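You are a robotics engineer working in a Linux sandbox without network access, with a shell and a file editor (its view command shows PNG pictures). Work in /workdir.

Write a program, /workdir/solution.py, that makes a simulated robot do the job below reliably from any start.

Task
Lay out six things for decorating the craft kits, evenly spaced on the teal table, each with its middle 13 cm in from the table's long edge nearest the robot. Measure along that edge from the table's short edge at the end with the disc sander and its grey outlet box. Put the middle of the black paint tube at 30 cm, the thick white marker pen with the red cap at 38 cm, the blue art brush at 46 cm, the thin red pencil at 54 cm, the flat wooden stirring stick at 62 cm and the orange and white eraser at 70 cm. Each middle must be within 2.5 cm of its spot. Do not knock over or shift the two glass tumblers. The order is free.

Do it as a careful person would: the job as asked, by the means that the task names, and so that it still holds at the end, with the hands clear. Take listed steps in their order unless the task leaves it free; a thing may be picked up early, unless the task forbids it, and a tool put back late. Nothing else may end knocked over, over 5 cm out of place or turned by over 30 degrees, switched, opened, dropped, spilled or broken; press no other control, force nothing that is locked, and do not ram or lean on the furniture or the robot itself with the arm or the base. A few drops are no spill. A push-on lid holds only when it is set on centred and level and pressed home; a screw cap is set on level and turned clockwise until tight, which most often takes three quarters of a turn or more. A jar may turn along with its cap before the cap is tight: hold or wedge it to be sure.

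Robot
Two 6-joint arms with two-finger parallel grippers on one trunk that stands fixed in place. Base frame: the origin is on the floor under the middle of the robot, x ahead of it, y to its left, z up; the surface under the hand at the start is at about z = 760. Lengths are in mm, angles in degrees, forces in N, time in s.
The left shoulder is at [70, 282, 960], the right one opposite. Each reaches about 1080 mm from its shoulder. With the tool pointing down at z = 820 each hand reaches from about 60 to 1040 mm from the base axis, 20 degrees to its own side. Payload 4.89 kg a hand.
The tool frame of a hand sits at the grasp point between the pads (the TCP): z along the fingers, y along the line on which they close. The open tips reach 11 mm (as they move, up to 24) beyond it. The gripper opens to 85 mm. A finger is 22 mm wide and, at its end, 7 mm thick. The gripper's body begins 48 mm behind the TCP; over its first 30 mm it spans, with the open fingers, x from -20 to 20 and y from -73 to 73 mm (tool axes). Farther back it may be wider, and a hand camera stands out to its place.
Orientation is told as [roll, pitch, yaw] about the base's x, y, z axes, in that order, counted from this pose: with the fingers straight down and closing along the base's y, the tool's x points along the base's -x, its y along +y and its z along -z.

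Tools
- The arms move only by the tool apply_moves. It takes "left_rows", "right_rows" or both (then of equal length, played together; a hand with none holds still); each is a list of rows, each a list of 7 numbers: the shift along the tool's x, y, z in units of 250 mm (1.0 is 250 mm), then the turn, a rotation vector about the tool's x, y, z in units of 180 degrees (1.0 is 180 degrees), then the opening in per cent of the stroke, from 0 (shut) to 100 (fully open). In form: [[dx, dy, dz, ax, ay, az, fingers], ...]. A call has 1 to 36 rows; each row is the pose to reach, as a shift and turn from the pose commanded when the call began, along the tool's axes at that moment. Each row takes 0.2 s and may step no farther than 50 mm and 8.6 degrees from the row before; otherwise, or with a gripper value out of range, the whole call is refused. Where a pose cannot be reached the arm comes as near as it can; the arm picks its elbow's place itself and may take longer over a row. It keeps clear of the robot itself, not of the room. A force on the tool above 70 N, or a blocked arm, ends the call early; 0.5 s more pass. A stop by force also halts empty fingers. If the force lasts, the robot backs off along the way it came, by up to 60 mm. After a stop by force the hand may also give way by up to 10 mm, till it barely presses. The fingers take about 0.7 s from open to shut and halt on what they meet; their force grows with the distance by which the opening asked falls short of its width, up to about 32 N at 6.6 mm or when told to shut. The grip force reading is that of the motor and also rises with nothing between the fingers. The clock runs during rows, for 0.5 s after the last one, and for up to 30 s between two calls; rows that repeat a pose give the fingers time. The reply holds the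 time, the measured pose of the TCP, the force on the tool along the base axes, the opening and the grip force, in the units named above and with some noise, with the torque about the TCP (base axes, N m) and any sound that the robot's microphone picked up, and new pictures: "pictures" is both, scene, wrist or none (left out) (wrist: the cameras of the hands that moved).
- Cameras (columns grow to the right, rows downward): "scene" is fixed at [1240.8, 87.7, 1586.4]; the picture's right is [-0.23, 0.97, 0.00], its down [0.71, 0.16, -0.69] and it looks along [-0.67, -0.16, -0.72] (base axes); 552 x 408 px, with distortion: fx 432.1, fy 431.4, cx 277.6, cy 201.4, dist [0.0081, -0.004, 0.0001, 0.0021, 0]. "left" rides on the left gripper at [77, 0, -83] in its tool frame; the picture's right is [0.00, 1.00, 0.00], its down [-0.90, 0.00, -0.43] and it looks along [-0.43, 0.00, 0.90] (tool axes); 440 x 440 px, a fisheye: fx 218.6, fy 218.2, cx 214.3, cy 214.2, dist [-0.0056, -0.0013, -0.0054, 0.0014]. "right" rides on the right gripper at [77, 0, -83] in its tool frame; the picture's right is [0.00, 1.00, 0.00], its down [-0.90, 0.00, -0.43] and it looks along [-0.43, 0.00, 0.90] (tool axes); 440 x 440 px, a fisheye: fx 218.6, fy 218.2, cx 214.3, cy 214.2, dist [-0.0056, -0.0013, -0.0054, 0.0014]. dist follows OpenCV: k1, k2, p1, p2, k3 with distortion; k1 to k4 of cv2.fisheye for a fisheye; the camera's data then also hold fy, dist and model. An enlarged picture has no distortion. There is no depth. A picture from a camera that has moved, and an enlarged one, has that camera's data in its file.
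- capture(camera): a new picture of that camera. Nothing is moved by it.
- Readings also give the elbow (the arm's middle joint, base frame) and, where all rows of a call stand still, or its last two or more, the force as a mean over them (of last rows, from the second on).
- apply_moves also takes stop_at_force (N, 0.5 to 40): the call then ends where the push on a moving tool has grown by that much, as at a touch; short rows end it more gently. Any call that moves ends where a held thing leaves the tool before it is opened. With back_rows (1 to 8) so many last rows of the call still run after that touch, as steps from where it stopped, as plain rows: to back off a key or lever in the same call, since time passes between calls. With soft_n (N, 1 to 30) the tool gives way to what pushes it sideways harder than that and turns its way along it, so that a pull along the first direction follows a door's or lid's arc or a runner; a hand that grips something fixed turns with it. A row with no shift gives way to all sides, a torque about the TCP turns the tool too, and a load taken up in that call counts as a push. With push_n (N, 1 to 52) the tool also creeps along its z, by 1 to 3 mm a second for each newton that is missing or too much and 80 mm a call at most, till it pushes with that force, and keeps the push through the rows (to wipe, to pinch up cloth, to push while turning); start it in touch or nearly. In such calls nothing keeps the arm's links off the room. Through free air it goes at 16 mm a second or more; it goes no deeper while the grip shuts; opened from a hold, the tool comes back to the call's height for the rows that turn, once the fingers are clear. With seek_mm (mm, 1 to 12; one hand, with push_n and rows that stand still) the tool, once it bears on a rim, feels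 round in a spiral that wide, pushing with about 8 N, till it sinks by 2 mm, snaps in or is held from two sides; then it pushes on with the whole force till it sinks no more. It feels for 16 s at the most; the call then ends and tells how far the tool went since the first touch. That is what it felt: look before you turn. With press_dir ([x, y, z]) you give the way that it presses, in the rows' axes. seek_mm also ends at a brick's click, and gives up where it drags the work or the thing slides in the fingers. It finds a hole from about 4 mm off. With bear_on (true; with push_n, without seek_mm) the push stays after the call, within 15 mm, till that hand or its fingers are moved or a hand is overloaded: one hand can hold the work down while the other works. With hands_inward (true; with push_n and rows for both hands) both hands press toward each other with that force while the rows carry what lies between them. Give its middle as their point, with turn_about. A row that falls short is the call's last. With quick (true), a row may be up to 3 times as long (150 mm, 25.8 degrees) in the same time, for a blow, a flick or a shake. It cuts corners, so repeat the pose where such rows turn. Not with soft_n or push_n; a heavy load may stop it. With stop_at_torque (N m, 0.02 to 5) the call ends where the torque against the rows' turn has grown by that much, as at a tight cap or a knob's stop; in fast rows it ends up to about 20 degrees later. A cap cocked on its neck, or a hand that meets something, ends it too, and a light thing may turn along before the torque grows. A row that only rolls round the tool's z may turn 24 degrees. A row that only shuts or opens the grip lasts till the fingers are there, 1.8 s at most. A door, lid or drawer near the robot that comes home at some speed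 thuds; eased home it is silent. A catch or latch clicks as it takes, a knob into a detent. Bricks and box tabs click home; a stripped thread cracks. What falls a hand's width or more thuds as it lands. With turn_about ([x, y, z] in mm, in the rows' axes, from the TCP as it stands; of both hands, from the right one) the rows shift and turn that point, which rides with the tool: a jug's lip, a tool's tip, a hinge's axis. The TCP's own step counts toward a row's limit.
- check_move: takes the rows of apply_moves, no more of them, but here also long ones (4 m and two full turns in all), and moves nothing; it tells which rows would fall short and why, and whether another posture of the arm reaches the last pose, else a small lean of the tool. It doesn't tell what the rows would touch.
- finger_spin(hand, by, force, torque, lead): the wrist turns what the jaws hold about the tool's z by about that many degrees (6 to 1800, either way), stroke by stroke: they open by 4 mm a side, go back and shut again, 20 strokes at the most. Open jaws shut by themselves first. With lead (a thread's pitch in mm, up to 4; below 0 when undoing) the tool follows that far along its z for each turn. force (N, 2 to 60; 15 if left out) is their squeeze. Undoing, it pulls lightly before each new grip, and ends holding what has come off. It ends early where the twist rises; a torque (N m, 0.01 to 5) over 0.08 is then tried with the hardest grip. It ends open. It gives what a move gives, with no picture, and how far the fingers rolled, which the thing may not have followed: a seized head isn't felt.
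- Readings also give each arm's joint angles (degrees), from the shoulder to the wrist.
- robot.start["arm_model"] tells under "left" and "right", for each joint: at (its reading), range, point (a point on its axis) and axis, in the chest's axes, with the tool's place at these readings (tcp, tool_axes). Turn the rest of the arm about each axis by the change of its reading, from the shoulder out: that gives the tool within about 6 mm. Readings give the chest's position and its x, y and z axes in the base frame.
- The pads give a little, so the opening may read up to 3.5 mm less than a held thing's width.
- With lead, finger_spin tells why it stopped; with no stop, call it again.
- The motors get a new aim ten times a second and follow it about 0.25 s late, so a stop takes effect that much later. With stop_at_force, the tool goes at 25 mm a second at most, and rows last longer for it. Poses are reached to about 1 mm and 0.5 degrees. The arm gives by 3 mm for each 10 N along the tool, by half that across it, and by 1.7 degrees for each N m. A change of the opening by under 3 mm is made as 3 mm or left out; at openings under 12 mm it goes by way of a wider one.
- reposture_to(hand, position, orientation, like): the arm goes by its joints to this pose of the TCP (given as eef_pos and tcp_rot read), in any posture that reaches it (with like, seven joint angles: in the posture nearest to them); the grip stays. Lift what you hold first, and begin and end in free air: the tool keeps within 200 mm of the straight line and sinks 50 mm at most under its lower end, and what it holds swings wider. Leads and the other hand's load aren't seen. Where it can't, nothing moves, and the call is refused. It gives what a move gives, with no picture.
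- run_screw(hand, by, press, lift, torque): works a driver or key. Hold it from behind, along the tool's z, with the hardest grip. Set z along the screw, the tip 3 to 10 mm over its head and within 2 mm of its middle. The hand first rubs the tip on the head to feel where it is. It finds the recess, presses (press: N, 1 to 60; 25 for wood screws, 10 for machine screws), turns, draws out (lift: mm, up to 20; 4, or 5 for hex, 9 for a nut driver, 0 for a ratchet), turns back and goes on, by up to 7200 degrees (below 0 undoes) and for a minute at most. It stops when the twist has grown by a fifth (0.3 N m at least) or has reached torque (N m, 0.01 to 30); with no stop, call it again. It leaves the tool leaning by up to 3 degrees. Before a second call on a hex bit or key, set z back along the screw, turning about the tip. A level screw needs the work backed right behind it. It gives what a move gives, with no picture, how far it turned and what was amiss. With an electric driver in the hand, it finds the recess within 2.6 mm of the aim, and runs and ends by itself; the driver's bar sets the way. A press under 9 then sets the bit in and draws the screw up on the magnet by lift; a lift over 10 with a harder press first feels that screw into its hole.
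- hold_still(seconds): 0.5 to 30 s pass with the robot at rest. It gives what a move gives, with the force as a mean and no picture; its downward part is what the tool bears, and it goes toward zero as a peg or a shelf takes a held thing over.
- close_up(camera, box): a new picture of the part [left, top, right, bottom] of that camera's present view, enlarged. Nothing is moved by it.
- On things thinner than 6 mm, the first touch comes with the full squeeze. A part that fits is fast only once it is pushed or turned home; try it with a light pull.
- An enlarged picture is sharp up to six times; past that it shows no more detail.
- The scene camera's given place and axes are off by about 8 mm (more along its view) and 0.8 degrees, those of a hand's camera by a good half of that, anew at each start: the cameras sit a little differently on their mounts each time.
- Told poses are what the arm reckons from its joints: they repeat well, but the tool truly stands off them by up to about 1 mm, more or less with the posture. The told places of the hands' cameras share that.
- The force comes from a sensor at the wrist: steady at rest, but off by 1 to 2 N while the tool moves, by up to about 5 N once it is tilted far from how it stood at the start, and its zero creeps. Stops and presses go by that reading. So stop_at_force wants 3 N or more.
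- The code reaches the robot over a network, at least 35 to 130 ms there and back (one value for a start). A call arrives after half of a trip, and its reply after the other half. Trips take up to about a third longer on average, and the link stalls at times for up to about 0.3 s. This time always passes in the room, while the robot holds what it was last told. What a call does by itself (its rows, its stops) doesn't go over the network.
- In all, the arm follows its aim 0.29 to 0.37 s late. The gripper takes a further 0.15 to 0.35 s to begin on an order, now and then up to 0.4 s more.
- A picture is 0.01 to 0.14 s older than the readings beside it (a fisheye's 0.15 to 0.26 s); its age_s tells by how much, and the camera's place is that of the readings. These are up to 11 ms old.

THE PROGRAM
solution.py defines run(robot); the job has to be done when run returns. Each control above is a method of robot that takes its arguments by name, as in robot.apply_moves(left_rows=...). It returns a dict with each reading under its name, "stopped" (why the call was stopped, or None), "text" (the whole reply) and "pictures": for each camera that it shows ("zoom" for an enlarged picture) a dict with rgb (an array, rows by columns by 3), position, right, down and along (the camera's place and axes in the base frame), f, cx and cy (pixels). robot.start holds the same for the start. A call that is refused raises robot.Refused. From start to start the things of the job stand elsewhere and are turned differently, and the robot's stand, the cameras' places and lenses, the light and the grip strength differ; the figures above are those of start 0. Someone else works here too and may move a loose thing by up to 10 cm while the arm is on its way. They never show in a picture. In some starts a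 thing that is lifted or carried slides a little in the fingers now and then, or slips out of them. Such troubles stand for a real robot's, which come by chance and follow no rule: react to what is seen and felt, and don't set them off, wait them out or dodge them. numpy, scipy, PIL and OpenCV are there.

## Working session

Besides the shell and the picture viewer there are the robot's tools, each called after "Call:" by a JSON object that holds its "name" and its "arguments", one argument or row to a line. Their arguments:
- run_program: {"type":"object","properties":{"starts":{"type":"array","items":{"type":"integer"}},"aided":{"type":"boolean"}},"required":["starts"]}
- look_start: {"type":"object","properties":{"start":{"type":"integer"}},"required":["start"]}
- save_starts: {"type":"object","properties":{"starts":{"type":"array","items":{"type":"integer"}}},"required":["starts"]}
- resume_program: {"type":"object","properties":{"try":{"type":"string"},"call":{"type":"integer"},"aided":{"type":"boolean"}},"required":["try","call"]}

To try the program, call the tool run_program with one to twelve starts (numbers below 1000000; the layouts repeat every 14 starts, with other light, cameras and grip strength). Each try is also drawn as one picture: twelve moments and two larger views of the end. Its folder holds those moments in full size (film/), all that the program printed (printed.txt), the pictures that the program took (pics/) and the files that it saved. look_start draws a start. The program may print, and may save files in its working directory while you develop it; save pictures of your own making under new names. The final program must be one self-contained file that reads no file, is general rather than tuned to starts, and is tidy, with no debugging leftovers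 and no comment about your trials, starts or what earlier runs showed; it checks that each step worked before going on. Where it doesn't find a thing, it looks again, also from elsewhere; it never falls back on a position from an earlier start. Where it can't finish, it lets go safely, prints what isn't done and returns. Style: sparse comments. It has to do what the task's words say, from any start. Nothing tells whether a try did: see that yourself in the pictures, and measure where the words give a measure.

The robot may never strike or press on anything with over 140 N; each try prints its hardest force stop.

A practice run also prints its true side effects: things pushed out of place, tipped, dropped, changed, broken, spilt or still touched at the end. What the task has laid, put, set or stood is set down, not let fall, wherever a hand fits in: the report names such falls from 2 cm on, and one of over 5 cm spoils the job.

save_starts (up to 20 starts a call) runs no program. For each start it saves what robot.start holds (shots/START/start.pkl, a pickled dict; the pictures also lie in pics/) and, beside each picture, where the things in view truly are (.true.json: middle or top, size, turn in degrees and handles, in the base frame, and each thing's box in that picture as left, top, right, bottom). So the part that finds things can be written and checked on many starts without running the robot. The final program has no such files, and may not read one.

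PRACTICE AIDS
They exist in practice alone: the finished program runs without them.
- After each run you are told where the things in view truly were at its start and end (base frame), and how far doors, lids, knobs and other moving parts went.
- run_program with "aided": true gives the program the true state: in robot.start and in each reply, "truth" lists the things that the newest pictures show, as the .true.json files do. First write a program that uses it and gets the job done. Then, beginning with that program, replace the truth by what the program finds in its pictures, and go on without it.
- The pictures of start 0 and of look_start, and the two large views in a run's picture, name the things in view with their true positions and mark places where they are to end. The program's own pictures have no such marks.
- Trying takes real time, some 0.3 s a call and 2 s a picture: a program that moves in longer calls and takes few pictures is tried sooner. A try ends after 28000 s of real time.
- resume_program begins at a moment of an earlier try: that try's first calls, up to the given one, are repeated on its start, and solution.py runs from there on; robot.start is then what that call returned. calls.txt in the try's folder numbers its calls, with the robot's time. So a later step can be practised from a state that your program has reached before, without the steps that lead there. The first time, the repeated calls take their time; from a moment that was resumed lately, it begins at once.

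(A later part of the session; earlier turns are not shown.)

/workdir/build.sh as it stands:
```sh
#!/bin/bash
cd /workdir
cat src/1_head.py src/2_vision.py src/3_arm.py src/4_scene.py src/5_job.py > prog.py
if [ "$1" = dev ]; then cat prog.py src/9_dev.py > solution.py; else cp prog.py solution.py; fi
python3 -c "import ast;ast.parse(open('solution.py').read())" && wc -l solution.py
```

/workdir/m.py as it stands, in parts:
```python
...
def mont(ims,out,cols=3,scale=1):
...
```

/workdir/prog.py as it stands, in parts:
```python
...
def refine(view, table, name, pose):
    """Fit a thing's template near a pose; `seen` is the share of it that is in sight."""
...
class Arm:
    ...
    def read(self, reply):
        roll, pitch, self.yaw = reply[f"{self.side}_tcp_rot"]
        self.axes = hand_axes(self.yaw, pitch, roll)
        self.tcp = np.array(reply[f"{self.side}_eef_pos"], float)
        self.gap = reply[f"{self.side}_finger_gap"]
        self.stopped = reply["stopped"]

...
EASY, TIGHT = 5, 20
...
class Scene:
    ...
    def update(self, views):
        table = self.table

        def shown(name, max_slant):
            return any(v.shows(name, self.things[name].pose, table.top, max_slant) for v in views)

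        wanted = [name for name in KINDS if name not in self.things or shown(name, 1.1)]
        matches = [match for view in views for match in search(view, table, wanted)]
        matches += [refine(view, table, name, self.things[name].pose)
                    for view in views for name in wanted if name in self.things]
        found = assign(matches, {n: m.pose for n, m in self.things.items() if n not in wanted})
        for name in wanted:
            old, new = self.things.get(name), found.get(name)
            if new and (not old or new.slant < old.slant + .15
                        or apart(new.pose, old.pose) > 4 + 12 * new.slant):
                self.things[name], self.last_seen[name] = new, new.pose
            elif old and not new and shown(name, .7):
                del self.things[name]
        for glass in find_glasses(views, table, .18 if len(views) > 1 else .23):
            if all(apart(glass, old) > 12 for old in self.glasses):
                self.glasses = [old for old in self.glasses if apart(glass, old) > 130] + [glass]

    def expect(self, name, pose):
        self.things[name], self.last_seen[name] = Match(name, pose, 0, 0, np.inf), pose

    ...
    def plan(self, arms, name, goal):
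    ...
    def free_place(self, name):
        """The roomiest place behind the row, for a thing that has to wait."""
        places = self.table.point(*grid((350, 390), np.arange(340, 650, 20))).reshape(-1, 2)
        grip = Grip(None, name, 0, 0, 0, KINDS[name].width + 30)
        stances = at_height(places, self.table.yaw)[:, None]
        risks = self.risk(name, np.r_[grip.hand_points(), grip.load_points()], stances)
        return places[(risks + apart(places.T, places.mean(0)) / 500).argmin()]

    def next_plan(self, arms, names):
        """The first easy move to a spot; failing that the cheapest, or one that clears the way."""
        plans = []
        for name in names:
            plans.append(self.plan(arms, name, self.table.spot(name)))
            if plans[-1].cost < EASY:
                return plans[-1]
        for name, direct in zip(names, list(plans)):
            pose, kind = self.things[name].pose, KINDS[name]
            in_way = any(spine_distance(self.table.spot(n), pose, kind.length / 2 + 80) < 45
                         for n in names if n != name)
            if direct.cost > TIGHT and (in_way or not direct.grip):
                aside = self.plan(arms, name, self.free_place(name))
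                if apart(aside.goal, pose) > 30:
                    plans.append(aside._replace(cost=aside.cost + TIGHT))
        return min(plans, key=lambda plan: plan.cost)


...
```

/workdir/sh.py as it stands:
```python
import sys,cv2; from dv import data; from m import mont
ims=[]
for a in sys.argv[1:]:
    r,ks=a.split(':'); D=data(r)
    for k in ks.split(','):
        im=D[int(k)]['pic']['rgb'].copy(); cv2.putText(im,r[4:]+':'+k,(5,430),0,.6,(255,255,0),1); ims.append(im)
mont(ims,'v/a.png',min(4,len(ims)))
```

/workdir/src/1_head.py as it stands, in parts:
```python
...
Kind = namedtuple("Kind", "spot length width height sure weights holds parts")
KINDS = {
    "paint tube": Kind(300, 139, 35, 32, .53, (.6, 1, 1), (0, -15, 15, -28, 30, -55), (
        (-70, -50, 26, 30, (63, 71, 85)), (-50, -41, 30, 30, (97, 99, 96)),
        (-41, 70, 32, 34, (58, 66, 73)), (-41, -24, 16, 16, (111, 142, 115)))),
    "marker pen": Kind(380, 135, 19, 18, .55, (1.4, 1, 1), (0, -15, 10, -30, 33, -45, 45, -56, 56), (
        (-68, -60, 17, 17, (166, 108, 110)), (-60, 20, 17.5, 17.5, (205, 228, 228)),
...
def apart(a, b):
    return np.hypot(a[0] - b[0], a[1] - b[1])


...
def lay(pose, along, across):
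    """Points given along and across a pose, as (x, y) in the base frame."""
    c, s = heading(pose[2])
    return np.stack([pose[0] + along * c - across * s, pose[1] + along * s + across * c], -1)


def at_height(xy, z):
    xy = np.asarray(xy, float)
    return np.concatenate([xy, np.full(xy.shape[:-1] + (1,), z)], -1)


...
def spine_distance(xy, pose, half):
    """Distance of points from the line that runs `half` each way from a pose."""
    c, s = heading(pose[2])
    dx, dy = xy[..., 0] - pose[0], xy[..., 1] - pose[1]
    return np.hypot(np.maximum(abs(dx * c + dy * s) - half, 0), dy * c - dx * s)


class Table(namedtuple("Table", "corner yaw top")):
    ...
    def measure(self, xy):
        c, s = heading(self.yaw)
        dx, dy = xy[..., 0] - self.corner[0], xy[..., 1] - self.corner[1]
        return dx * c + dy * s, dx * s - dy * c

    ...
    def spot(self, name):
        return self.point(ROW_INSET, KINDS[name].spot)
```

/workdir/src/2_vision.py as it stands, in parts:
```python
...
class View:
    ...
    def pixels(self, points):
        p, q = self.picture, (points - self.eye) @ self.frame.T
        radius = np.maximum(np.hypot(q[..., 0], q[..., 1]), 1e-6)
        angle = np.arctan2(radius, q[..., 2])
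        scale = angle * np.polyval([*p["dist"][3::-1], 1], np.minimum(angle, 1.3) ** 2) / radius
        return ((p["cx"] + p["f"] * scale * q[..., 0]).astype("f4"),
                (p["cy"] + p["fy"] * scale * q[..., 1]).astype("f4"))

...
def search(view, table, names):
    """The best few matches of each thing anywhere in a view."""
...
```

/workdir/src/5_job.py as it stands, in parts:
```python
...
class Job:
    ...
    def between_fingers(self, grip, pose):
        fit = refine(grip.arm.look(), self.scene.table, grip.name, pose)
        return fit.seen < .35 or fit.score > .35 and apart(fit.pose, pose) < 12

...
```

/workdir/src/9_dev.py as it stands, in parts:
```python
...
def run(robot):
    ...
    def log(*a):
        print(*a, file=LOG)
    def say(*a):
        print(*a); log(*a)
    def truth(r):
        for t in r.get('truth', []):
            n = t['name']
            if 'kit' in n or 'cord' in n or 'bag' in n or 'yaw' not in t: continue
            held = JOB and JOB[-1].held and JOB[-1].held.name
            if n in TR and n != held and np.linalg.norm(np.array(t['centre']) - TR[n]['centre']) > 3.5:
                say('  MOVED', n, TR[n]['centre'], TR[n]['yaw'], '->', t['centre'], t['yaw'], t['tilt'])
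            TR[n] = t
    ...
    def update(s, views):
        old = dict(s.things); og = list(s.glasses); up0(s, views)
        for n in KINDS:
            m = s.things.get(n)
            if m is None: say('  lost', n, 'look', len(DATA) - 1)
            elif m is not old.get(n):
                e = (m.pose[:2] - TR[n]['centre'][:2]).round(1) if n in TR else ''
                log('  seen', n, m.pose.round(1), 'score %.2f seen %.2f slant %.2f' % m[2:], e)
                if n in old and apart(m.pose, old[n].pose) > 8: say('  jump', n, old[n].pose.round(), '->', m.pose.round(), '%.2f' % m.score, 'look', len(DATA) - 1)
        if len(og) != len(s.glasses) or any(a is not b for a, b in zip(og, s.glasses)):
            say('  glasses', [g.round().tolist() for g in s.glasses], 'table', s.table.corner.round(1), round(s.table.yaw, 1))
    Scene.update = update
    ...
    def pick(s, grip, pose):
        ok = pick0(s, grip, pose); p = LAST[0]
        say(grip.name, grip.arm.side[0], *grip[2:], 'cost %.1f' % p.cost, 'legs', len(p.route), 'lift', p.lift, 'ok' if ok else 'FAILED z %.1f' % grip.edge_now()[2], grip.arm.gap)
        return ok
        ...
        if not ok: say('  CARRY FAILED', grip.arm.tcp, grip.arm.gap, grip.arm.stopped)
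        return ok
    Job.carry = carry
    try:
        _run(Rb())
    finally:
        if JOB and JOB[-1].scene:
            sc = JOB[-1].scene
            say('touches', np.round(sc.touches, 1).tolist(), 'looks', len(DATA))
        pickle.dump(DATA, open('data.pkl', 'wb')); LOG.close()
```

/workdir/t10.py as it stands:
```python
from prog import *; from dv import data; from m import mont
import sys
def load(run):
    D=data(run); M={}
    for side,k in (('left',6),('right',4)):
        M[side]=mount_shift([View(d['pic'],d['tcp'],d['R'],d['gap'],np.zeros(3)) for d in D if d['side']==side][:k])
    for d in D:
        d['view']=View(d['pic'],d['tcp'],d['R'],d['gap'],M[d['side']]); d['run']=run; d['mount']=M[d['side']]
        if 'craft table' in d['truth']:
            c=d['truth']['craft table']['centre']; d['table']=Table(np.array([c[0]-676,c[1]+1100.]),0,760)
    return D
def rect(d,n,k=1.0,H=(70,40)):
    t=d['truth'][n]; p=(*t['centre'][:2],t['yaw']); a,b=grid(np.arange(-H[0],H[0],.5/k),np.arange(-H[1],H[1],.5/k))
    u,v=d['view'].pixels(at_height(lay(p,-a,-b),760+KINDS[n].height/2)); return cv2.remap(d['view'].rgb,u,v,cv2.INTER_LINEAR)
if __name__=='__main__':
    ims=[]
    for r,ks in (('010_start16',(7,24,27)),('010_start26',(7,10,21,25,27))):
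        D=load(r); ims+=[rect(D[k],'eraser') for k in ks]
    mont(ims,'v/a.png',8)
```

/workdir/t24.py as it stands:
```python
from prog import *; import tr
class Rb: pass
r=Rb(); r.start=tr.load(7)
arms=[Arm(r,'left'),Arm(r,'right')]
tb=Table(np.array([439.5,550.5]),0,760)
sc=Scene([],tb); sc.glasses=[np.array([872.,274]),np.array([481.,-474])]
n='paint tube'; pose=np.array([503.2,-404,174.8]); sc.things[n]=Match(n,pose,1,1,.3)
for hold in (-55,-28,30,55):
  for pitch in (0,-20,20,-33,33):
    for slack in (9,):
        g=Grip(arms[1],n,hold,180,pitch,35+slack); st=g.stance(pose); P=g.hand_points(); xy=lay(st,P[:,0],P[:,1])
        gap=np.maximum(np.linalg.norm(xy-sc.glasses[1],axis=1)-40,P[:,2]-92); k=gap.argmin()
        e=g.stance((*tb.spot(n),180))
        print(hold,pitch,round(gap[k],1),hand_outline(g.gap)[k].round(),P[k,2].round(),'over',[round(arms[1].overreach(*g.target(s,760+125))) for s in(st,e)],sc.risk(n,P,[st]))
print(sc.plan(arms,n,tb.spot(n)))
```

```bash
cd /workdir && cat > t26.py <<'E'
from t10 import *
ims=[]
for r,k in(('011_start28',1),('011_start31',34),('010_start17',13),('011_start31',53)):
    d=load(r)[k]; v=d['view']; im=v.rgb.copy()
    ms=sorted([m for m in search(v,d['table'],['paint tube']) if m.seen>=.8 and m.slant<=1.15],key=lambda m:-m.score)[:2]
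    for m in ms:
        print(r,k,m,d['table'].measure(m.pose))
        u,w=v.pixels(at_height(lay(m.pose,np.array([-70,70,70,-70]),np.array([-20,-20,20,20])),776)); cv2.polylines(im,[np.c_[u,w].astype('i4')],True,(255,255,0))
    ims.append(im)
mont(ims,'v/a.png',4)
E
python3 t26.py
```

```text
011_start28 1 Match(name='paint tube', pose=array([513.04041374, 450.19819935,  89.34283858]), score=np.float64(0.5335225002070478), seen=np.float64(0.8609523809523809), slant=np.float64(0.5668616128034534)) (np.float64(173.0404137372742), np.float64(149.8018006547553))
011_start28 1 Match(name='paint tube', pose=array([512.46988673, 449.85903233, 270.66852423]), score=np.float64(0.5204581998343207), seen=np.float64(0.8500680272108844), slant=np.float64(0.568757320107274)) (np.float64(172.4698867327695), np.float64(150.14096766787497))
011_start31 34 Match(name='paint tube', pose=array([471.11300126, 297.63465552, 179.03796198]), score=np.float64(0.6534281686259834), seen=np.float64(1.0), slant=np.float64(0.36033227899146053)) (np.float64(131.1130012637335), np.float64(302.365344477651))
011_start31 34 Match(name='paint tube', pose=array([537.36139325, 288.68806876, 346.88339279]), score=np.float64(0.4258255899843104), seen=np.float64(1.0), slant=np.float64(0.6693146555256315)) (np.float64(197.36139324870624), np.float64(311.31193123769805))
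010_start17 13 Match(name='paint tube', pose=array([460.02326285, 292.50911241, 185.86115883]), score=np.float64(0.6153509615335849), seen=np.float64(0.9540136054421768), slant=np.float64(0.608598961546208)) (np.float64(120.02326285191543), np.float64(307.49088758505104))
010_start17 13 Match(name='paint tube', pose=array([463.35835756, 291.49198491,   4.14427934]), score=np.float64(0.43536303565660134), seen=np.float64(0.9692517006802721), slant=np.float64(0.5967260387843805)) (np.float64(123.35835756477945), np.float64(308.5080150939424))
011_start31 53 Match(name='paint tube', pose=array([465.36871321, 294.23579861, 183.44170712]), score=np.float64(0.622959055014929), seen=np.float64(0.8998639455782312), slant=np.float64(0.5549738213185683)) (np.float64(125.36871321023443), np.float64(305.76420139012663))
011_start31 53 Match(name='paint tube', pose=array([475.03548886, 293.95528052,   2.35358616]), score=np.float64(0.4150165889619405), seen=np.float64(0.9610884353741497), slant=np.float64(0.5220267568562191)) (np.float64(135.0354888576676), np.float64(306.04471947676655))
```

View /workdir/v/a.png

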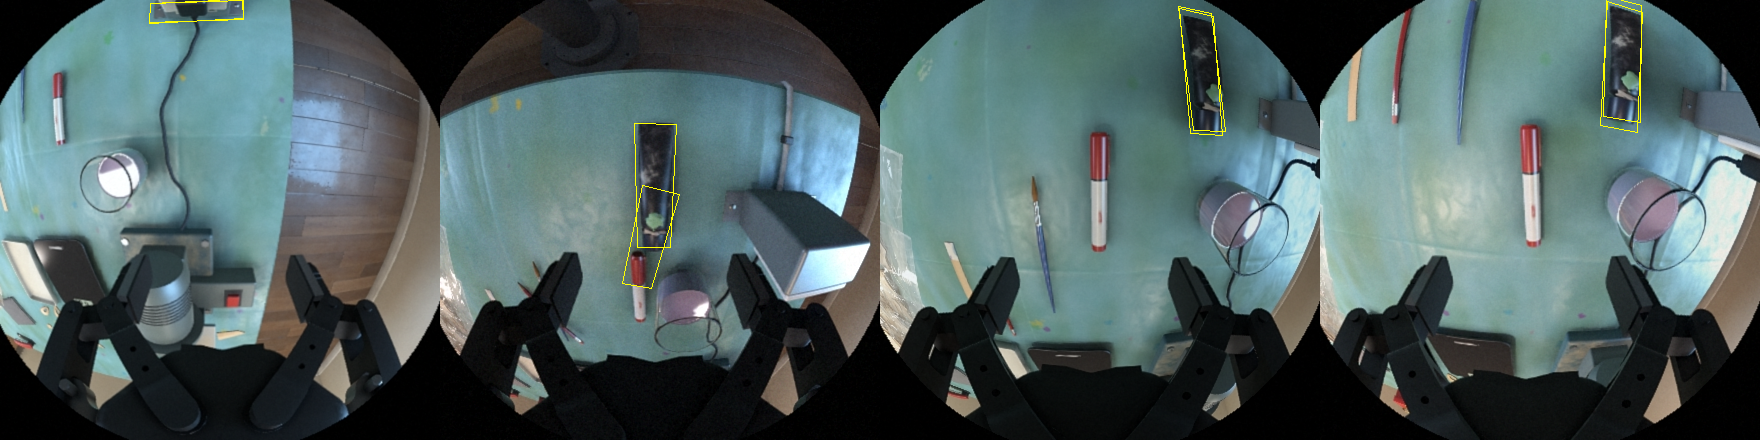

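```bash
cd /workdir && python3 - <<'E'
s=open('src/1_head.py').read()
s=s.replace("""Kind(300, 139, 35, 32, .53, (.6, 1, 1), (0, -15, 15, -28, 30, -55), (
        (-70, -50, 26, 30, (63, 71, 85)), (-50, -41, 30, 30, (97, 99, 96)),
        (-41, 70, 32, 34, (58, 66, 73)), (-41, -24, 16, 16, (111, 142, 115)))),""","""Kind(300, 139, 35, 32, .53, (1, 1, 1), (0, -15, 15, -28, 30, -55), (
        (-71, -51, 26, 31, (66, 78, 88)), (-51, -44, 30, 30, (122, 122, 110)),
        (-44, 70, 32, 34, (50, 57, 60)), (-42, -23, 18, 18, (122, 160, 126)))),""")
open('src/1_head.py','w').write(s)
s=open('src/4_scene.py').read()
s=s.replace("""        matches += [refine(view, table, name, self.things[name].pose)
                    for view in views for name in wanted if name in self.things]
""","""        matches += [self.confirm(view, name) for view in views for name in wanted if name in self.things]
""")
s=s.replace("""    def expect(self, name, pose):
""","""    def confirm(self, view, name):
        \"\"\"A thing that lies where it is expected needs a little less proof.\"\"\"
        pose = self.things[name].pose
        match = refine(view, self.table, name, pose)
        return match._replace(score=match.score + .08 * (apart(match.pose, pose) < 12))

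    def expect(self, name, pose):
""")
old=s[s.index("    def next_plan"):]
new='''    def waiting_places(self, name, direct, names):
        """Where to put a thing that blocks a spot, or that no grip takes all the way."""
        pose, kind = self.things[name].pose, KINDS[name]
        if not direct.grip:
            way = direct.goal - pose[:2]
            return [self.free_place(name), pose[:2] + way * 100 / max(np.hypot(*way), 100)]
        in_way = any(spine_distance(self.table.spot(n), pose, kind.length / 2 + 80) < 45
                     for n in names if n != name)
        return [self.free_place(name)] if in_way and direct.cost > TIGHT else []

    def next_plan(self, arms, names):
        """The first easy move to a spot; failing that the cheapest, or one that clears the way."""
        plans = []
        for name in names:
            plans.append(self.plan(arms, name, self.table.spot(name)))
            if plans[-1].cost < EASY:
                return plans[-1]
        for name, direct in zip(names, list(plans)):
            for place in self.waiting_places(name, direct, names):
                if apart(place, self.things[name].pose) > 30:
                    aside = self.plan(arms, name, place)
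                    plans.append(aside._replace(cost=aside.cost + TIGHT))
        return min(plans, key=lambda plan: plan.cost)
'''
s=s.replace(old,new)
open('src/4_scene.py','w').write(s)
E
./build.sh && echo "print(sc.next_plan(arms,[n]))" >> t24.py && python3 t24.py | tail -2 && cat prog.py src/8_scramble.py src/9_dev.py > solution.py
```

```text
891 solution.py
Plan(cost=inf, grip=None, goal=array([569.5, 250.5]), route=None, lift=None)
Plan(cost=np.float64(25.305112816213786), grip=Grip(arm=<prog.Arm object at 0x7fc98d76d1d0>, name='paint tube', hold=-55, flip=180, pitch=20, gap=53), goal=array([ 513.27829327, -304.50915618]), route=[array([ 549.5, -289.5,   -2.6]), array([ 568.27829327, -304.50915618,    0.        ])], lift=30)
```

Call:
{"name": "run_program", "arguments": {
  "starts": [35],
  "aided": true
}}

```text
start 35: the program ran to its end; ended at 596 s after 330 calls; force stops 0; side effects: none; picture: runs/012_start35/film.png
truly, at the start (base frame, mm): paint tube middle [529.0, -340.0, 775.0], turned 160.0 degrees; craft table middle [1116.0, -550.0, 739.0], turned 90.0 degrees; marker pen middle [798.0, 121.0, 769.0], turned -180.0 degrees; art brush middle [863.0, 90.0, 765.0], turned -180.0 degrees; pencil middle [873.0, 50.0, 764.0], turned -180.0 degrees; stirring stick middle [841.0, -94.0, 761.0], turned -180.0 degrees; eraser middle [501.0, -125.0, 766.0], turned -180.0 degrees; tumbler middle [485.0, -474.0, 806.0], turned -56.0 degrees; rinsing glass middle [873.0, 274.0, 806.0], turned 142.0 degrees; craft kit in cellophane middle [735.0, -281.0, 765.0], turned 66.0 degrees; craft kit in cellophane middle [754.0, -408.0, 768.0], turned 68.0 degrees; disc sander plug middle [632.0, 400.0, 845.0], turned 90.0 degrees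; craft kit in cellophane middle [891.0, -327.0, 771.0], turned 66.0 degrees; craft kit in cellophane middle [877.0, -470.0, 773.0], turned 75.0 degrees; paper gift bag middle [662.0, -714.0, 874.0]; paper gift bag middle [758.0, -706.0, 874.0]
truly, at the end (base frame, mm): paint tube middle [566.0, 252.0, 775.0], turned 180.0 degrees; craft table middle [1116.0, -550.0, 739.0], turned 90.0 degrees; marker pen middle [570.0, 172.0, 769.0], turned -180.0 degrees; art brush middle [569.0, 91.0, 765.0], turned -179.0 degrees; pencil middle [572.0, 10.0, 764.0], turned -180.0 degrees; stirring stick middle [573.0, -69.0, 761.0], turned -180.0 degrees; eraser middle [568.0, -148.0, 766.0], turned -180.0 degrees; tumbler middle [485.0, -474.0, 806.0], turned -56.0 degrees; rinsing glass middle [873.0, 274.0, 806.0], turned 142.0 degrees; paper gift bag middle [662.0, -714.0, 874.0]; disc sander plug middle [632.0, 400.0, 845.0], turned 90.0 degrees
truly, parts that move: sanding disc turns from 0 (shut) to 360 (open) degrees: 0 at the start, 0 to 0 on the way, 0 at the end; sander switch turns from 8 (shut) to -8 (open) degrees: 8 at the start, 8 to 8 on the way, 8 at the end; kitchen scale tare button slides from 0 (shut) to 2 (open) mm: -0 at the start, -0 to -0 on the way, -0 at the end
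  glasses [[873.0, 273.0], [480.0, -473.0]] table [438.5 551.5] -0.0
paint tube r -55 180 20 53 cost 17.9 legs 1 lift 30 ok 32.0
pencil l 15 180 -20 26 cost 4.0 legs 1 lift 30 ok 7.6
  CARRY FAILED [935.    6.3 816.7] 0.0 None
  MOVED pencil [948.0, 7.0, 778.0] -179.0 -> [949.0, 7.0, 773.0] -179.0 10
stirring stick r 0 180 -25 36 cost 0.3 legs 1 lift 30 ok 17.6
  MOVED wooden raindrop [1315.0, -10.0, 761.0] -170.0 -> [1320.0, -149.0, 761.0] 130.0 0
  STOP 138.0 stopped in row 4 (right hand): the held thing left the tool; the commanded pose is now the measured one
  CARRY FAILED [939.2 -87.9 815.5] 0.0 stopped in row 4 (right hand): the held thing left the tool; the commanded pose is now the measured one
eraser r -3 180 0 40 cost 0.0 legs 1 lift 30 ok 22.0
=== scrambled
  glasses [[873.0, 273.0], [480.0, -473.0]] table [438.5 551.5] -0.0
  MOVED wooden raindrop [1320.0, -149.0, 761.0] 130.0 -> [1300.0, 81.0, 761.0] 152.0 0
art brush l -28 180 0 27 cost 3.0 legs 1 lift 30 ok 7.2
  STOP 250.9 stopped in row 8 (left hand): the held thing left the tool; the commanded pose is now the measured one
  CARRY FAILED [659.6  91.9 813.2] 0.0 stopped in row 8 (left hand): the held thing left the tool; the commanded pose is now the measured one
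  jump art brush [ 632.   92. -180.] -> [722.  91. 181.] 0.90 look 34
marker pen l -56 180 0 37 cost 3.3 legs 1 lift 30 ok 16.8
art brush l 10 180 0 27 cost 0.0 legs 1 lift 30 ok 8.8
  MOVED wooden raindrop [1300.0, 81.0, 761.0] 152.0 -> [1315.0, -10.0, 761.0] -170.0 0
stirring stick r 0 180 -25 36 cost 0.1 legs 1 lift 30 ok 18.0
eraser r -3 180 0 40 cost 0.0 legs 1 lift 30 ok 22.0
  MOVED wooden raindrop [1315.0, -10.0, 761.0] -170.0 -> [1300.0, 81.0, 761.0] 152.0 0
  MOVED wooden raindrop [1300.0, 81.0, 761.0] 152.0 -> [1315.0, -10.0, 761.0] -170.0 0
pencil l -15 0 -20 26 cost 4.0 legs 1 lift 30 FAILED z 760.8 26.0
pencil r -60 0 -20 26 cost 6.6 legs 1 lift 30 ok 6.8
  MOVED pencil [571.0, 12.0, 773.0] -179.0 -> [572.0, 10.0, 764.0] -180.0 0
  jump paint tube [ 501. -403.  171.] -> [ 509. -406.  174.] 0.70 look 52
paint tube r -55 180 20 53 cost 5.2 legs 2 lift 30 ok 31.6
paint tube r 0 180 0 53 cost 0.2 legs 1 lift 30 FAILED z 763.7 53.2
paint tube l 30 180 0 53 cost 3.4 legs 1 lift 30 ok 35.6
All six things are on their spots.
touches [760.3, 760.0, 760.2, 759.9, 760.1, 760.0, 759.8, 760.2, 760.0, 760.4] looks 62
```

```bash
cd /workdir && grep -n "low \|FAILED z" runs/012_start35/log.txt | tail -12; grep -n -B3 "FAILED z" runs/012_start35/log.txt | grep look; K=$(grep -B3 "FAILED z" runs/012_start35/log.txt | grep look | awk '{print $2}' | paste -sd,); python3 sh.py 012_start35:$K
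```

```text
105:  low stirring stick [ 1.8 -0.1 -0.1] score 0.80 seen 0.95
132:  low eraser [ 7.1 -0.6 -0. ] score 0.76 seen 0.90
197:  low art brush [ 0.  -0.5  0. ] score 0.80 seen 0.79
227:  low marker pen [-0.2 -0.1  0.2] score 0.60 seen 0.95
255:  low art brush [-0.1 -0.6 -0.2] score 0.82 seen 0.68
286:  low stirring stick [3.4 0.1 0.1] score 0.77 seen 0.96
316:  low eraser [ 2.8  0.2 -0.5] score 0.80 seen 0.90
346:  low pencil [-15.   -0.6   1. ] score 0.73 seen 0.97
347:pencil l -15 0 -20 26 cost 4.0 legs 1 lift 30 FAILED z 760.8 26.0
400:  low paint tube [-2.1  1.1 -0.7] score 0.48 seen 0.95
427:  low paint tube [12.1 -1.   1.8] score 0.53 seen 0.67
428:paint tube r 0 180 0 53 cost 0.2 legs 1 lift 30 FAILED z 763.7 53.2
345-  look 48
426-  look 56
```

View /workdir/v/a.png

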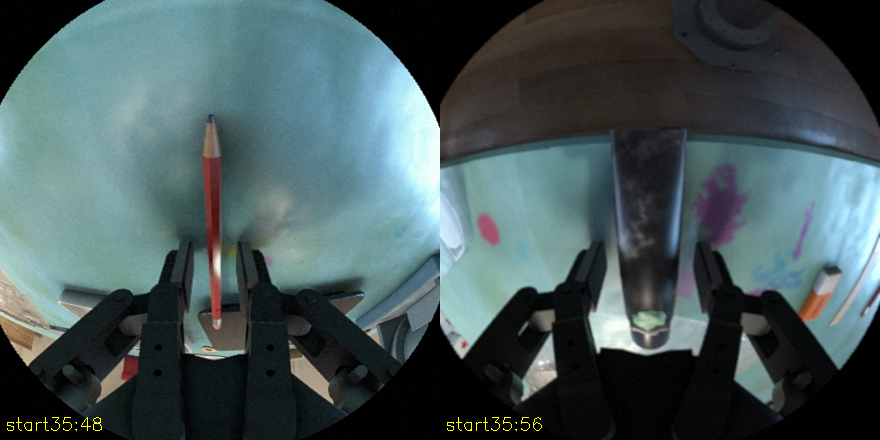

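```bash
cd /workdir && sed -i 's/fit.score > .35 and apart(fit.pose, pose) < 12/fit.score > .35 and apart(fit.pose, pose) < 20/' src/5_job.py && python3 - <<'E'
s=open('src/9_dev.py').read()
s=s.replace("if 'kit' in n or 'cord' in n","if 'kit' in n or 'raindrop' in n or 'cord' in n")
s=s.replace("        say(grip.name, grip.arm.side[0]","        (log if ok and p.cost < 8 else say)(grip.name, grip.arm.side[0]")
s=s.replace("            say('  glasses'","            (say if og else log)('  glasses'")
s=s.replace("say('touches'","log('touches'")
open('src/9_dev.py','w').write(s)
E
./build.sh dev
```

```text
977 solution.py
```

Call:
{"name": "run_program", "arguments": {
  "starts": [43,44,46,47,48,50,51,53,55],
  "aided": true
}}

```text
start 43: the program ran to its end; ended at 286 s after 165 calls; force stops 0; side effects: none; picture: runs/013_start43/film.png
truly, at the start (base frame, mm): paint tube middle [479.0, -290.0, 775.0], turned 160.0 degrees; craft table middle [1066.0, -500.0, 739.0], turned 90.0 degrees; marker pen middle [685.0, 290.0, 769.0], turned -180.0 degrees; art brush middle [749.0, 140.0, 765.0], turned 180.0 degrees; pencil middle [762.0, 78.0, 764.0], turned 180.0 degrees; stirring stick middle [753.0, -1.0, 761.0], turned 180.0 degrees; eraser middle [417.0, -216.0, 766.0], turned -180.0 degrees; tumbler middle [435.0, -563.0, 806.0], turned -57.0 degrees; rinsing glass middle [896.0, 515.0, 806.0], turned 15.0 degrees; disc sander plug middle [582.0, 450.0, 845.0], turned 90.0 degrees; craft kit in cellophane middle [685.0, -231.0, 765.0], turned 66.0 degrees; disc sander cord middle [743.0, 422.0, 768.0]; craft kit in cellophane middle [704.0, -358.0, 768.0], turned 68.0 degrees; craft kit in cellophane middle [841.0, -277.0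, 771.0], turned 66.0 degrees; craft kit in cellophane middle [827.0, -420.0, 773.0], turned 75.0 degrees
truly, at the end (base frame, mm): paint tube middle [516.0, 297.0, 775.0], turned -180.0 degrees; craft table middle [1066.0, -500.0, 739.0], turned 90.0 degrees; marker pen middle [523.0, 216.0, 769.0], turned -180.0 degrees; art brush middle [522.0, 137.0, 765.0], turned -180.0 degrees; pencil middle [523.0, 57.0, 764.0], turned -180.0 degrees; stirring stick middle [523.0, -23.0, 761.0], turned -180.0 degrees; eraser middle [521.0, -104.0, 766.0], turned -180.0 degrees; tumbler middle [435.0, -563.0, 806.0], turned -57.0 degrees; rinsing glass middle [896.0, 515.0, 806.0], turned 15.0 degrees; paper gift bag middle [611.0, -664.0, 874.0]; disc sander plug middle [582.0, 450.0, 845.0], turned 90.0 degrees; paper gift bag middle [708.0, -657.0, 874.0]; paper gift bag middle [634.0, -798.0, 874.0]
truly, parts that move: sander switch turns from 8 (shut) to -8 (open) degrees: 8 at the start, 8 to 8 on the way, 8 at the end; sanding disc turns from 0 (shut) to 360 (open) degrees: 0 at the start, 0 to 0 on the way, 0 at the end; kitchen scale tare button slides from 0 (shut) to 2 (open) mm: -0 at the start, -0 to -0 on the way, -0 at the end
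  MOVED stirring stick [753.0, -1.0, 761.0] 180.0 -> [688.0, -46.0, 761.0] 180.0 0
stirring stick l 0 180 -25 36 cost 0.0 legs 1 lift 30 FAILED z 760.2 35.9
  jump stirring stick [752.  -3. 180.] -> [687. -48. 180.] 0.91 look 24
All six things are on their spots.

start 44: the program ran to its end; ended at 339 s after 190 calls; force stops 0; side effects: none; picture: runs/013_start44/film.png
truly, at the start (base frame, mm): paint tube middle [479.0, -340.0, 775.0], turned 160.0 degrees; craft table middle [1066.0, -550.0, 739.0], turned 90.0 degrees; marker pen middle [786.0, 147.0, 769.0], turned -180.0 degrees; art brush middle [713.0, 105.0, 765.0], turned 180.0 degrees; pencil middle [555.0, -40.0, 764.0], turned 180.0 degrees; stirring stick middle [746.0, -70.0, 761.0], turned 180.0 degrees; eraser middle [471.0, -211.0, 766.0], turned -180.0 degrees; tumbler middle [505.0, -610.0, 806.0], turned -89.0 degrees; rinsing glass middle [886.0, 464.0, 806.0], turned 157.0 degrees; craft kit in cellophane middle [685.0, -281.0, 765.0], turned 66.0 degrees; craft kit in cellophane middle [704.0, -408.0, 768.0], turned 68.0 degrees; disc sander plug middle [582.0, 400.0, 845.0], turned 90.0 degrees; craft kit in cellophane middle [841.0, -327.0, 771.0], turned 66.0 degrees; craft kit in cellophane middle [827.0, -470.0, 773.0], turned 75.0 degrees; disc sander cord middle [743.0, 372.0, 768.0]
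truly, at the end (base frame, mm): paint tube middle [521.0, 251.0, 775.0], turned 180.0 degrees; craft table middle [1066.0, -550.0, 739.0], turned 90.0 degrees; marker pen middle [522.0, 172.0, 769.0], turned -180.0 degrees; art brush middle [520.0, 91.0, 765.0], turned -180.0 degrees; pencil middle [521.0, 11.0, 764.0], turned 180.0 degrees; stirring stick middle [522.0, -70.0, 761.0], turned -180.0 degrees; eraser middle [521.0, -149.0, 766.0], turned 180.0 degrees; tumbler middle [505.0, -610.0, 806.0], turned -89.0 degrees; rinsing glass middle [886.0, 464.0, 806.0], turned 157.0 degrees; paper gift bag middle [611.0, -714.0, 874.0]; disc sander plug middle [582.0, 400.0, 845.0], turned 90.0 degrees; paper gift bag middle [708.0, -707.0, 874.0]; paper gift bag middle [634.0, -848.0, 874.0]
truly, parts that move: sander switch turns from 8 (shut) to -8 (open) degrees: 8 at the start, 8 to 8 on the way, 8 at the end; sanding disc turns from 0 (shut) to 360 (open) degrees: 0 at the start, 0 to 0 on the way, 0 at the end; kitchen scale tare button slides from 0 (shut) to 2 (open) mm: -0 at the start, -0 to -0 on the way, -0 at the end
  MOVED marker pen [786.0, 147.0, 769.0] -180.0 -> [849.0, 177.0, 769.0] 179.0 0
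  MOVED marker pen [849.0, 177.0, 769.0] 179.0 -> [869.0, 186.0, 769.0] 179.0 0
marker pen l 0 180 0 28 cost 0.8 legs 1 lift 30 FAILED z 760.8 0.0
  jump marker pen [787. 146. 179.] -> [871. 185. 178.] 0.86 look 15
  STOP 137.8 stopped in row 12 (left hand): the held thing left the tool; the commanded pose is now the measured one
  CARRY FAILED [522.1 173.  813. ] 0.0 stopped in row 12 (left hand): the held thing left the tool; the commanded pose is now the measured one
  jump marker pen [ 522.  173. -180.] -> [ 511.  172. -184.] 0.93 look 18
All six things are on their spots.

start 46: the program ran to its end; ended at 286 s after 172 calls; force stops 0; side effects: none; picture: runs/013_start46/film.png
truly, at the start (base frame, mm): paint tube middle [529.0, -290.0, 775.0], turned 160.0 degrees; craft table middle [1116.0, -500.0, 739.0], turned 90.0 degrees; marker pen middle [817.0, 183.0, 769.0], turned -180.0 degrees; art brush middle [689.0, 99.0, 765.0], turned 180.0 degrees; pencil middle [693.0, -8.0, 764.0], turned 180.0 degrees; stirring stick middle [876.0, -43.0, 761.0], turned 180.0 degrees; eraser middle [478.0, -191.0, 766.0], turned -180.0 degrees; tumbler middle [495.0, -553.0, 806.0], turned -79.0 degrees; rinsing glass middle [780.0, 271.0, 806.0], turned 23.0 degrees; disc sander plug middle [632.0, 450.0, 845.0], turned 90.0 degrees; craft kit in cellophane middle [735.0, -231.0, 765.0], turned 66.0 degrees; craft kit in cellophane middle [754.0, -358.0, 768.0], turned 68.0 degrees; disc sander cord middle [793.0, 422.0, 768.0]; craft kit in cellophane middle [891.0, -277.0, 771.0], turned 66.0 degrees
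truly, at the end (base frame, mm): paint tube middle [570.0, 298.0, 775.0], turned -180.0 degrees; craft table middle [1116.0, -500.0, 739.0], turned 90.0 degrees; marker pen middle [570.0, 220.0, 769.0], turned 180.0 degrees; art brush middle [568.0, 139.0, 765.0], turned -180.0 degrees; pencil middle [568.0, 59.0, 764.0], turned -180.0 degrees; stirring stick middle [570.0, -22.0, 761.0], turned 180.0 degrees; eraser middle [569.0, -101.0, 766.0], turned 180.0 degrees; tumbler middle [495.0, -553.0, 806.0], turned -79.0 degrees; rinsing glass middle [780.0, 271.0, 806.0], turned 23.0 degrees; paper gift bag middle [661.0, -664.0, 874.0]; disc sander plug middle [632.0, 450.0, 845.0], turned 90.0 degrees; paper gift bag middle [684.0, -798.0, 874.0]; paper gift bag middle [758.0, -657.0, 874.0]
truly, parts that move: sander switch turns from 8 (shut) to -8 (open) degrees: 8 at the start, 8 to 8 on the way, 8 at the end
  STOP 204.9 stopped in row 11 (left hand): the held thing left the tool; the commanded pose is now the measured one
  CARRY FAILED [599.2 -23.4 813.6] 0.0 stopped in row 11 (left hand): the held thing left the tool; the commanded pose is now the measured one
  jump stirring stick [ 599.  -24. -179.] -> [654. -37. 212.] 0.88 look 24
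All six things are on their spots.

start 47: the program ran to its end; ended at 279 s after 164 calls; force stops 0; side effects: none; picture: runs/013_start47/film.png
truly, at the start (base frame, mm): paint tube middle [429.0, -290.0, 775.0], turned 160.0 degrees; craft table middle [1016.0, -500.0, 739.0], turned 90.0 degrees; marker pen middle [690.0, 267.0, 769.0], turned -180.0 degrees; art brush middle [741.0, 198.0, 765.0], turned 180.0 degrees; pencil middle [662.0, 4.0, 764.0], turned 180.0 degrees; stirring stick middle [731.0, -73.0, 761.0], turned 180.0 degrees; eraser middle [368.0, -177.0, 766.0], turned 180.0 degrees; tumbler middle [405.0, -603.0, 806.0], turned -148.0 degrees; rinsing glass middle [839.0, 277.0, 806.0], turned -68.0 degrees; craft kit in cellophane middle [635.0, -231.0, 765.0], turned 66.0 degrees; disc sander plug middle [532.0, 450.0, 845.0], turned 90.0 degrees; craft kit in cellophane middle [654.0, -358.0, 768.0], turned 68.0 degrees; disc sander cord middle [693.0, 422.0, 768.0]; craft kit in cellophane middle [791.0, -277.0, 771.0], turned 66.0 degrees; craft kit in cellophane middle [777.0, -420.0, 773.0], turned 75.0 degrees
truly, at the end (base frame, mm): paint tube middle [475.0, 301.0, 775.0], turned 179.0 degrees; craft table middle [1016.0, -500.0, 739.0], turned 90.0 degrees; marker pen middle [474.0, 222.0, 769.0], turned 180.0 degrees; art brush middle [473.0, 141.0, 765.0], turned 180.0 degrees; pencil middle [471.0, 61.0, 764.0], turned 179.0 degrees; stirring stick middle [472.0, -19.0, 761.0], turned 180.0 degrees; eraser middle [469.0, -100.0, 766.0], turned 180.0 degrees; tumbler middle [405.0, -603.0, 806.0], turned -148.0 degrees; rinsing glass middle [839.0, 277.0, 806.0], turned -68.0 degrees;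 paper gift bag middle [561.0, -664.0, 874.0]; disc sander plug middle [532.0, 450.0, 845.0], turned 90.0 degrees; paper gift bag middle [658.0, -657.0, 874.0]; paper gift bag middle [584.0, -798.0, 874.0]; paper gift bag middle [658.0, -790.0, 874.0]; paper gift bag middle [737.0, -659.0, 874.0]
truly, parts that move: sander switch turns from 8 (shut) to -8 (open) degrees: 8 at the start, 8 to 8 on the way, 8 at the end; kitchen scale tare button slides from 0 (shut) to 2 (open) mm: -0 at the start, -0 to -0 on the way, -0 at the end
  MOVED stirring stick [731.0, -73.0, 761.0] 180.0 -> [678.0, -44.0, 761.0] 178.0 0
  MOVED stirring stick [678.0, -44.0, 761.0] 178.0 -> [643.0, -25.0, 761.0] 178.0 0
stirring stick l 0 180 -25 36 cost 0.0 legs 1 lift 30 FAILED z 759.7 36.4
  jump stirring stick [732. -73. 180.] -> [645. -25. 178.] 0.89 look 24
All six things are on their spots.

start 48: the program ran to its end; ended at 258 s after 151 calls; force stops 0; side effects: none; picture: runs/013_start48/film.png
truly, at the start (base frame, mm): paint tube middle [479.0, -290.0, 775.0], turned 160.0 degrees; craft table middle [1066.0, -500.0, 739.0], turned 90.0 degrees; marker pen middle [751.0, 146.0, 769.0], turned -180.0 degrees; art brush middle [675.0, 105.0, 765.0], turned 180.0 degrees; pencil middle [801.0, 68.0, 764.0], turned 180.0 degrees; stirring stick middle [841.0, 12.0, 761.0], turned 180.0 degrees; eraser middle [457.0, -95.0, 766.0], turned -180.0 degrees; tumbler middle [473.0, -629.0, 806.0], turned 66.0 degrees; rinsing glass middle [897.0, 239.0, 806.0], turned 95.0 degrees; disc sander plug middle [582.0, 450.0, 845.0], turned 90.0 degrees; disc sander cord middle [743.0, 422.0, 768.0]; craft kit in cellophane middle [685.0, -231.0, 765.0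], turned 66.0 degrees; craft kit in cellophane middle [704.0, -358.0, 768.0], turned 68.0 degrees; sanding disc middle [1085.0, 390.0, 865.0], turned to 0.0 degrees (shut 0.0, open 360.0); sander switch middle [1060.0, 513.0, 816.0], turned to 8.0 degrees (shut 8.0, open -8.0); craft kit in cellophane middle [841.0, -277.0, 771.0], turned 66.0 degrees
truly, at the end (base frame, mm): paint tube middle [513.0, 296.0, 775.0], turned -179.0 degrees; craft table middle [1066.0, -500.0, 739.0], turned 90.0 degrees; marker pen middle [520.0, 218.0, 769.0], turned -180.0 degrees; art brush middle [520.0, 137.0, 765.0], turned -180.0 degrees; pencil middle [522.0, 57.0, 764.0], turned -180.0 degrees; stirring stick middle [522.0, -23.0, 761.0], turned 179.0 degrees; eraser middle [520.0, -103.0, 766.0], turned -180.0 degrees; tumbler middle [473.0, -629.0, 806.0], turned 66.0 degrees; rinsing glass middle [897.0, 239.0, 806.0], turned 95.0 degrees; paper gift bag middle [611.0, -664.0, 874.0]; disc sander plug middle [582.0, 450.0, 845.0], turned 90.0 degrees; paper gift bag middle [708.0, -657.0, 874.0]; paper gift bag middle [634.0, -798.0, 874.0]
truly, parts that move: sanding disc turns from 0 (shut) to 360 (open) degrees: 0 at the start, 0 to 0 on the way, 0 at the end; sander switch turns from 8 (shut) to -8 (open) degrees: 8 at the start, 8 to 8 on the way, 8 at the end; kitchen scale tare button slides from 0 (shut) to 2 (open) mm: -0 at the start, -0 to -0 on the way, -0 at the end
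All six things are on their spots.

start 50: the program ran to its end; ended at 271 s after 154 calls; force stops 0; side effects: none; picture: runs/013_start50/film.png
truly, at the start (base frame, mm): paint tube middle [529.0, -340.0, 775.0], turned 160.0 degrees; craft table middle [1116.0, -550.0, 739.0], turned 90.0 degrees; marker pen middle [780.0, 203.0, 769.0], turned -180.0 degrees; art brush middle [637.0, 54.0, 765.0], turned 180.0 degrees; pencil middle [710.0, -84.0, 764.0], turned 180.0 degrees; stirring stick middle [787.0, -121.0, 761.0], turned 180.0 degrees; eraser middle [485.0, -199.0, 766.0], turned -180.0 degrees; tumbler middle [525.0, -573.0, 806.0], turned 45.0 degrees; rinsing glass middle [827.0, 285.0, 806.0], turned -80.0 degrees; disc sander plug middle [632.0, 400.0, 845.0], turned 90.0 degrees; disc sander cord middle [793.0, 372.0, 768.0]; craft kit in cellophane middle [735.0, -281.0, 765.0], turned 66.0 degrees; craft kit in cellophane middle [754.0, -408.0, 768.0], turned 68.0 degrees
truly, at the end (base frame, mm): paint tube middle [566.0, 249.0, 775.0], turned -180.0 degrees; craft table middle [1116.0, -550.0, 739.0], turned 90.0 degrees; marker pen middle [570.0, 170.0, 769.0], turned -180.0 degrees; art brush middle [571.0, 90.0, 765.0], turned -180.0 degrees; pencil middle [571.0, 10.0, 764.0], turned -180.0 degrees; stirring stick middle [571.0, -71.0, 761.0], turned -180.0 degrees; eraser middle [573.0, -150.0, 766.0], turned -180.0 degrees; tumbler middle [525.0, -573.0, 806.0], turned 45.0 degrees; rinsing glass middle [827.0, 285.0, 806.0], turned -80.0 degrees; paper gift bag middle [661.0, -714.0, 874.0]; disc sander plug middle [632.0, 400.0, 845.0], turned 90.0 degrees
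truly, parts that move: sander switch turns from 8 (shut) to -8 (open) degrees: 8 at the start, 8 to 8 on the way, 8 at the end
All six things are on their spots.

start 51: the program ran to its end; ended at 264 s after 154 calls; force stops 0; side effects: none; picture: runs/013_start51/film.png
truly, at the start (base frame, mm): paint tube middle [429.0, -340.0, 775.0], turned 160.0 degrees; craft table middle [1016.0, -550.0, 739.0], turned 90.0 degrees; marker pen middle [676.0, 210.0, 769.0], turned -180.0 degrees; art brush middle [676.0, 88.0, 765.0], turned 180.0 degrees; pencil middle [604.0, -59.0, 764.0], turned 180.0 degrees; stirring stick middle [632.0, -103.0, 761.0], turned 180.0 degrees; eraser middle [372.0, -157.0, 766.0], turned 180.0 degrees; tumbler middle [438.0, -624.0, 806.0], turned 37.0 degrees; rinsing glass middle [817.0, 263.0, 806.0], turned 131.0 degrees; disc sander cord middle [693.0, 372.0, 768.0]; disc sander plug middle [532.0, 400.0, 845.0], turned 90.0 degrees; craft kit in cellophane middle [635.0, -281.0, 765.0], turned 66.0 degrees; sanding disc middle [1035.0, 340.0, 865.0], turned to 0.0 degrees (shut 0.0, open 360.0); sander switch middle [1010.0, 463.0, 816.0], turned to 8.0 degrees (shut 8.0, open -8.0); craft kit in cellophane middle [654.0, -408.0, 768.0], turned 68.0 degrees; kitchen scale middle [1020.0, 80.0, 769.0], turned 94.0 degrees
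truly, at the end (base frame, mm): paint tube middle [467.0, 250.0, 775.0], turned -179.0 degrees; craft table middle [1016.0, -550.0, 739.0], turned 90.0 degrees; marker pen middle [471.0, 169.0, 769.0], turned 180.0 degrees; art brush middle [469.0, 88.0, 765.0], turned -179.0 degrees; pencil middle [473.0, 9.0, 764.0], turned 180.0 degrees; stirring stick middle [472.0, -72.0, 761.0], turned 180.0 degrees; eraser middle [471.0, -152.0, 766.0], turned -180.0 degrees; tumbler middle [438.0, -624.0, 806.0], turned 37.0 degrees; rinsing glass middle [817.0, 263.0, 806.0], turned 131.0 degrees; paper gift bag middle [561.0, -714.0, 874.0]; disc sander plug middle [532.0, 400.0, 845.0], turned 90.0 degrees; paper gift bag middle [658.0, -707.0, 874.0]; paper gift bag middle [584.0, -848.0, 874.0]; paper gift bag middle [737.0, -709.0, 874.0]; paper gift bag middle [658.0, -840.0, 874.0]; craft kit in cellophane middle [654.0, -408.0, 768.0], turned 68.0 degrees
truly, parts that move: sanding disc turns from 0 (shut) to 360 (open) degrees: 0 at the start, 0 to 0 on the way, 0 at the end; sander switch turns from 8 (shut) to -8 (open) degrees: 8 at the start, 8 to 8 on the way, 8 at the end; kitchen scale tare button slides from 0 (shut) to 2 (open) mm: -0 at the start, -0 to -0 on the way, -0 at the end
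All six things are on their spots.

start 53: the program ran to its end; ended at 289 s after 168 calls; force stops 0; side effects: none; picture: runs/013_start53/film.png
truly, at the start (base frame, mm): paint tube middle [479.0, -240.0, 775.0], turned 160.0 degrees; craft table middle [1066.0, -450.0, 739.0], turned 90.0 degrees; marker pen middle [561.0, 216.0, 769.0], turned -180.0 degrees; art brush middle [671.0, 185.0, 765.0], turned 180.0 degrees; pencil middle [834.0, 151.0, 764.0], turned 180.0 degrees; stirring stick middle [768.0, 49.0, 761.0], turned 180.0 degrees; eraser middle [450.0, -117.0, 766.0], turned -180.0 degrees; tumbler middle [499.0, -501.0, 806.0], turned -13.0 degrees; rinsing glass middle [771.0, 579.0, 806.0], turned 29.0 degrees; disc sander plug middle [582.0, 500.0, 845.0], turned 90.0 degrees; craft kit in cellophane middle [685.0, -181.0, 765.0], turned 66.0 degrees; craft kit in cellophane middle [704.0, -308.0, 768.0], turned 68.0 degrees; craft kit in cellophane middle [841.0, -227.0, 771.0], turned 66.0 degrees; disc sander cord middle [743.0, 472.0, 768.0]; craft kit in cellophane middle [827.0, -370.0, 773.0], turned 75.0 degrees; paper gift bag middle [708.0, -607.0, 874.0]
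truly, at the end (base frame, mm): paint tube middle [525.0, 344.0, 775.0], turned -180.0 degrees; craft table middle [1066.0, -450.0, 739.0], turned 90.0 degrees; marker pen middle [521.0, 264.0, 769.0], turned -179.0 degrees; art brush middle [520.0, 184.0, 765.0], turned 180.0 degrees; pencil middle [520.0, 106.0, 764.0], turned 179.0 degrees; stirring stick middle [518.0, 22.0, 761.0], turned 180.0 degrees; eraser middle [518.0, -56.0, 766.0], turned 180.0 degrees; tumbler middle [499.0, -501.0, 806.0], turned -13.0 degrees; rinsing glass middle [771.0, 579.0, 806.0], turned 29.0 degrees; paper gift bag middle [611.0, -614.0, 874.0]; disc sander plug middle [582.0, 500.0, 845.0], turned 90.0 degrees; paper gift bag middle [634.0, -748.0, 874.0]; paper gift bag middle [708.0, -607.0, 874.0]; paper gift bag middle [708.0, -740.0, 874.0]
truly, parts that move: sanding disc turns from 0 (shut) to 360 (open) degrees: 0 at the start, 0 to 0 on the way, 0 at the end; sander switch turns from 8 (shut) to -8 (open) degrees: 8 at the start, 8 to 8 on the way, 8 at the end; kitchen scale tare button slides from 0 (shut) to 2 (open) mm: -0 at the start, -0 to -0 on the way, -0 at the end
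  MOVED eraser [450.0, -117.0, 766.0] -180.0 -> [505.0, -70.0, 766.0] -177.0 0
eraser l -3 180 0 40 cost 0.0 legs 1 lift 30 FAILED z 762.4 40.3
  jump eraser [ 446. -119.  180.] -> [509. -71. 184.] 0.77 look 27
All six things are on their spots.

start 55: the program ran to its end; ended at 255 s after 150 calls; force stops 0; side effects: none; picture: runs/013_start55/film.png
truly, at the start (base frame, mm): paint tube middle [429.0, -290.0, 775.0], turned 160.0 degrees; craft table middle [1016.0, -500.0, 739.0], turned 90.0 degrees; marker pen middle [795.0, 204.0, 769.0], turned -180.0 degrees; art brush middle [777.0, 171.0, 765.0], turned 180.0 degrees; pencil middle [743.0, 35.0, 764.0], turned 180.0 degrees; stirring stick middle [690.0, -9.0, 761.0], turned 180.0 degrees; eraser middle [412.0, -161.0, 766.0], turned -180.0 degrees; tumbler middle [412.0, -435.0, 806.0], turned 99.0 degrees; rinsing glass middle [686.0, 509.0, 806.0], turned 118.0 degrees; disc sander plug middle [532.0, 450.0, 845.0], turned 90.0 degrees; disc sander cord middle [693.0, 422.0, 768.0]; craft kit in cellophane middle [635.0, -231.0, 765.0], turned 66.0 degrees; craft kit in cellophane middle [654.0, -358.0, 768.0], turned 68.0 degrees; craft kit in cellophane middle [791.0, -277.0, 771.0], turned 66.0 degrees
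truly, at the end (base frame, mm): paint tube middle [472.0, 299.0, 775.0], turned -180.0 degrees; craft table middle [1016.0, -500.0, 739.0], turned 90.0 degrees; marker pen middle [469.0, 221.0, 769.0], turned -180.0 degrees; art brush middle [470.0, 139.0, 765.0], turned -179.0 degrees; pencil middle [470.0, 59.0, 764.0], turned -180.0 degrees; stirring stick middle [472.0, -20.0, 761.0], turned -180.0 degrees; eraser middle [471.0, -101.0, 766.0], turned -180.0 degrees; tumbler middle [412.0, -435.0, 806.0], turned 99.0 degrees; rinsing glass middle [686.0, 509.0, 806.0], turned 118.0 degrees; paper gift bag middle [561.0, -664.0, 874.0]; disc sander plug middle [532.0, 450.0, 845.0], turned 90.0 degrees; paper gift bag middle [658.0, -657.0, 874.0]; paper gift bag middle [584.0, -798.0, 874.0]; paper gift bag middle [658.0, -790.0, 874.0]; paper gift bag middle [737.0, -659.0, 874.0]
truly, parts that move: sander switch turns from 8 (shut) to -8 (open) degrees: 8 at the start, 8 to 8 on the way, 8 at the end; kitchen scale tare button slides from 0 (shut) to 2 (open) mm: -0 at the start, -0 to -0 on the way, -0 at the end
All six things are on their spots.
```

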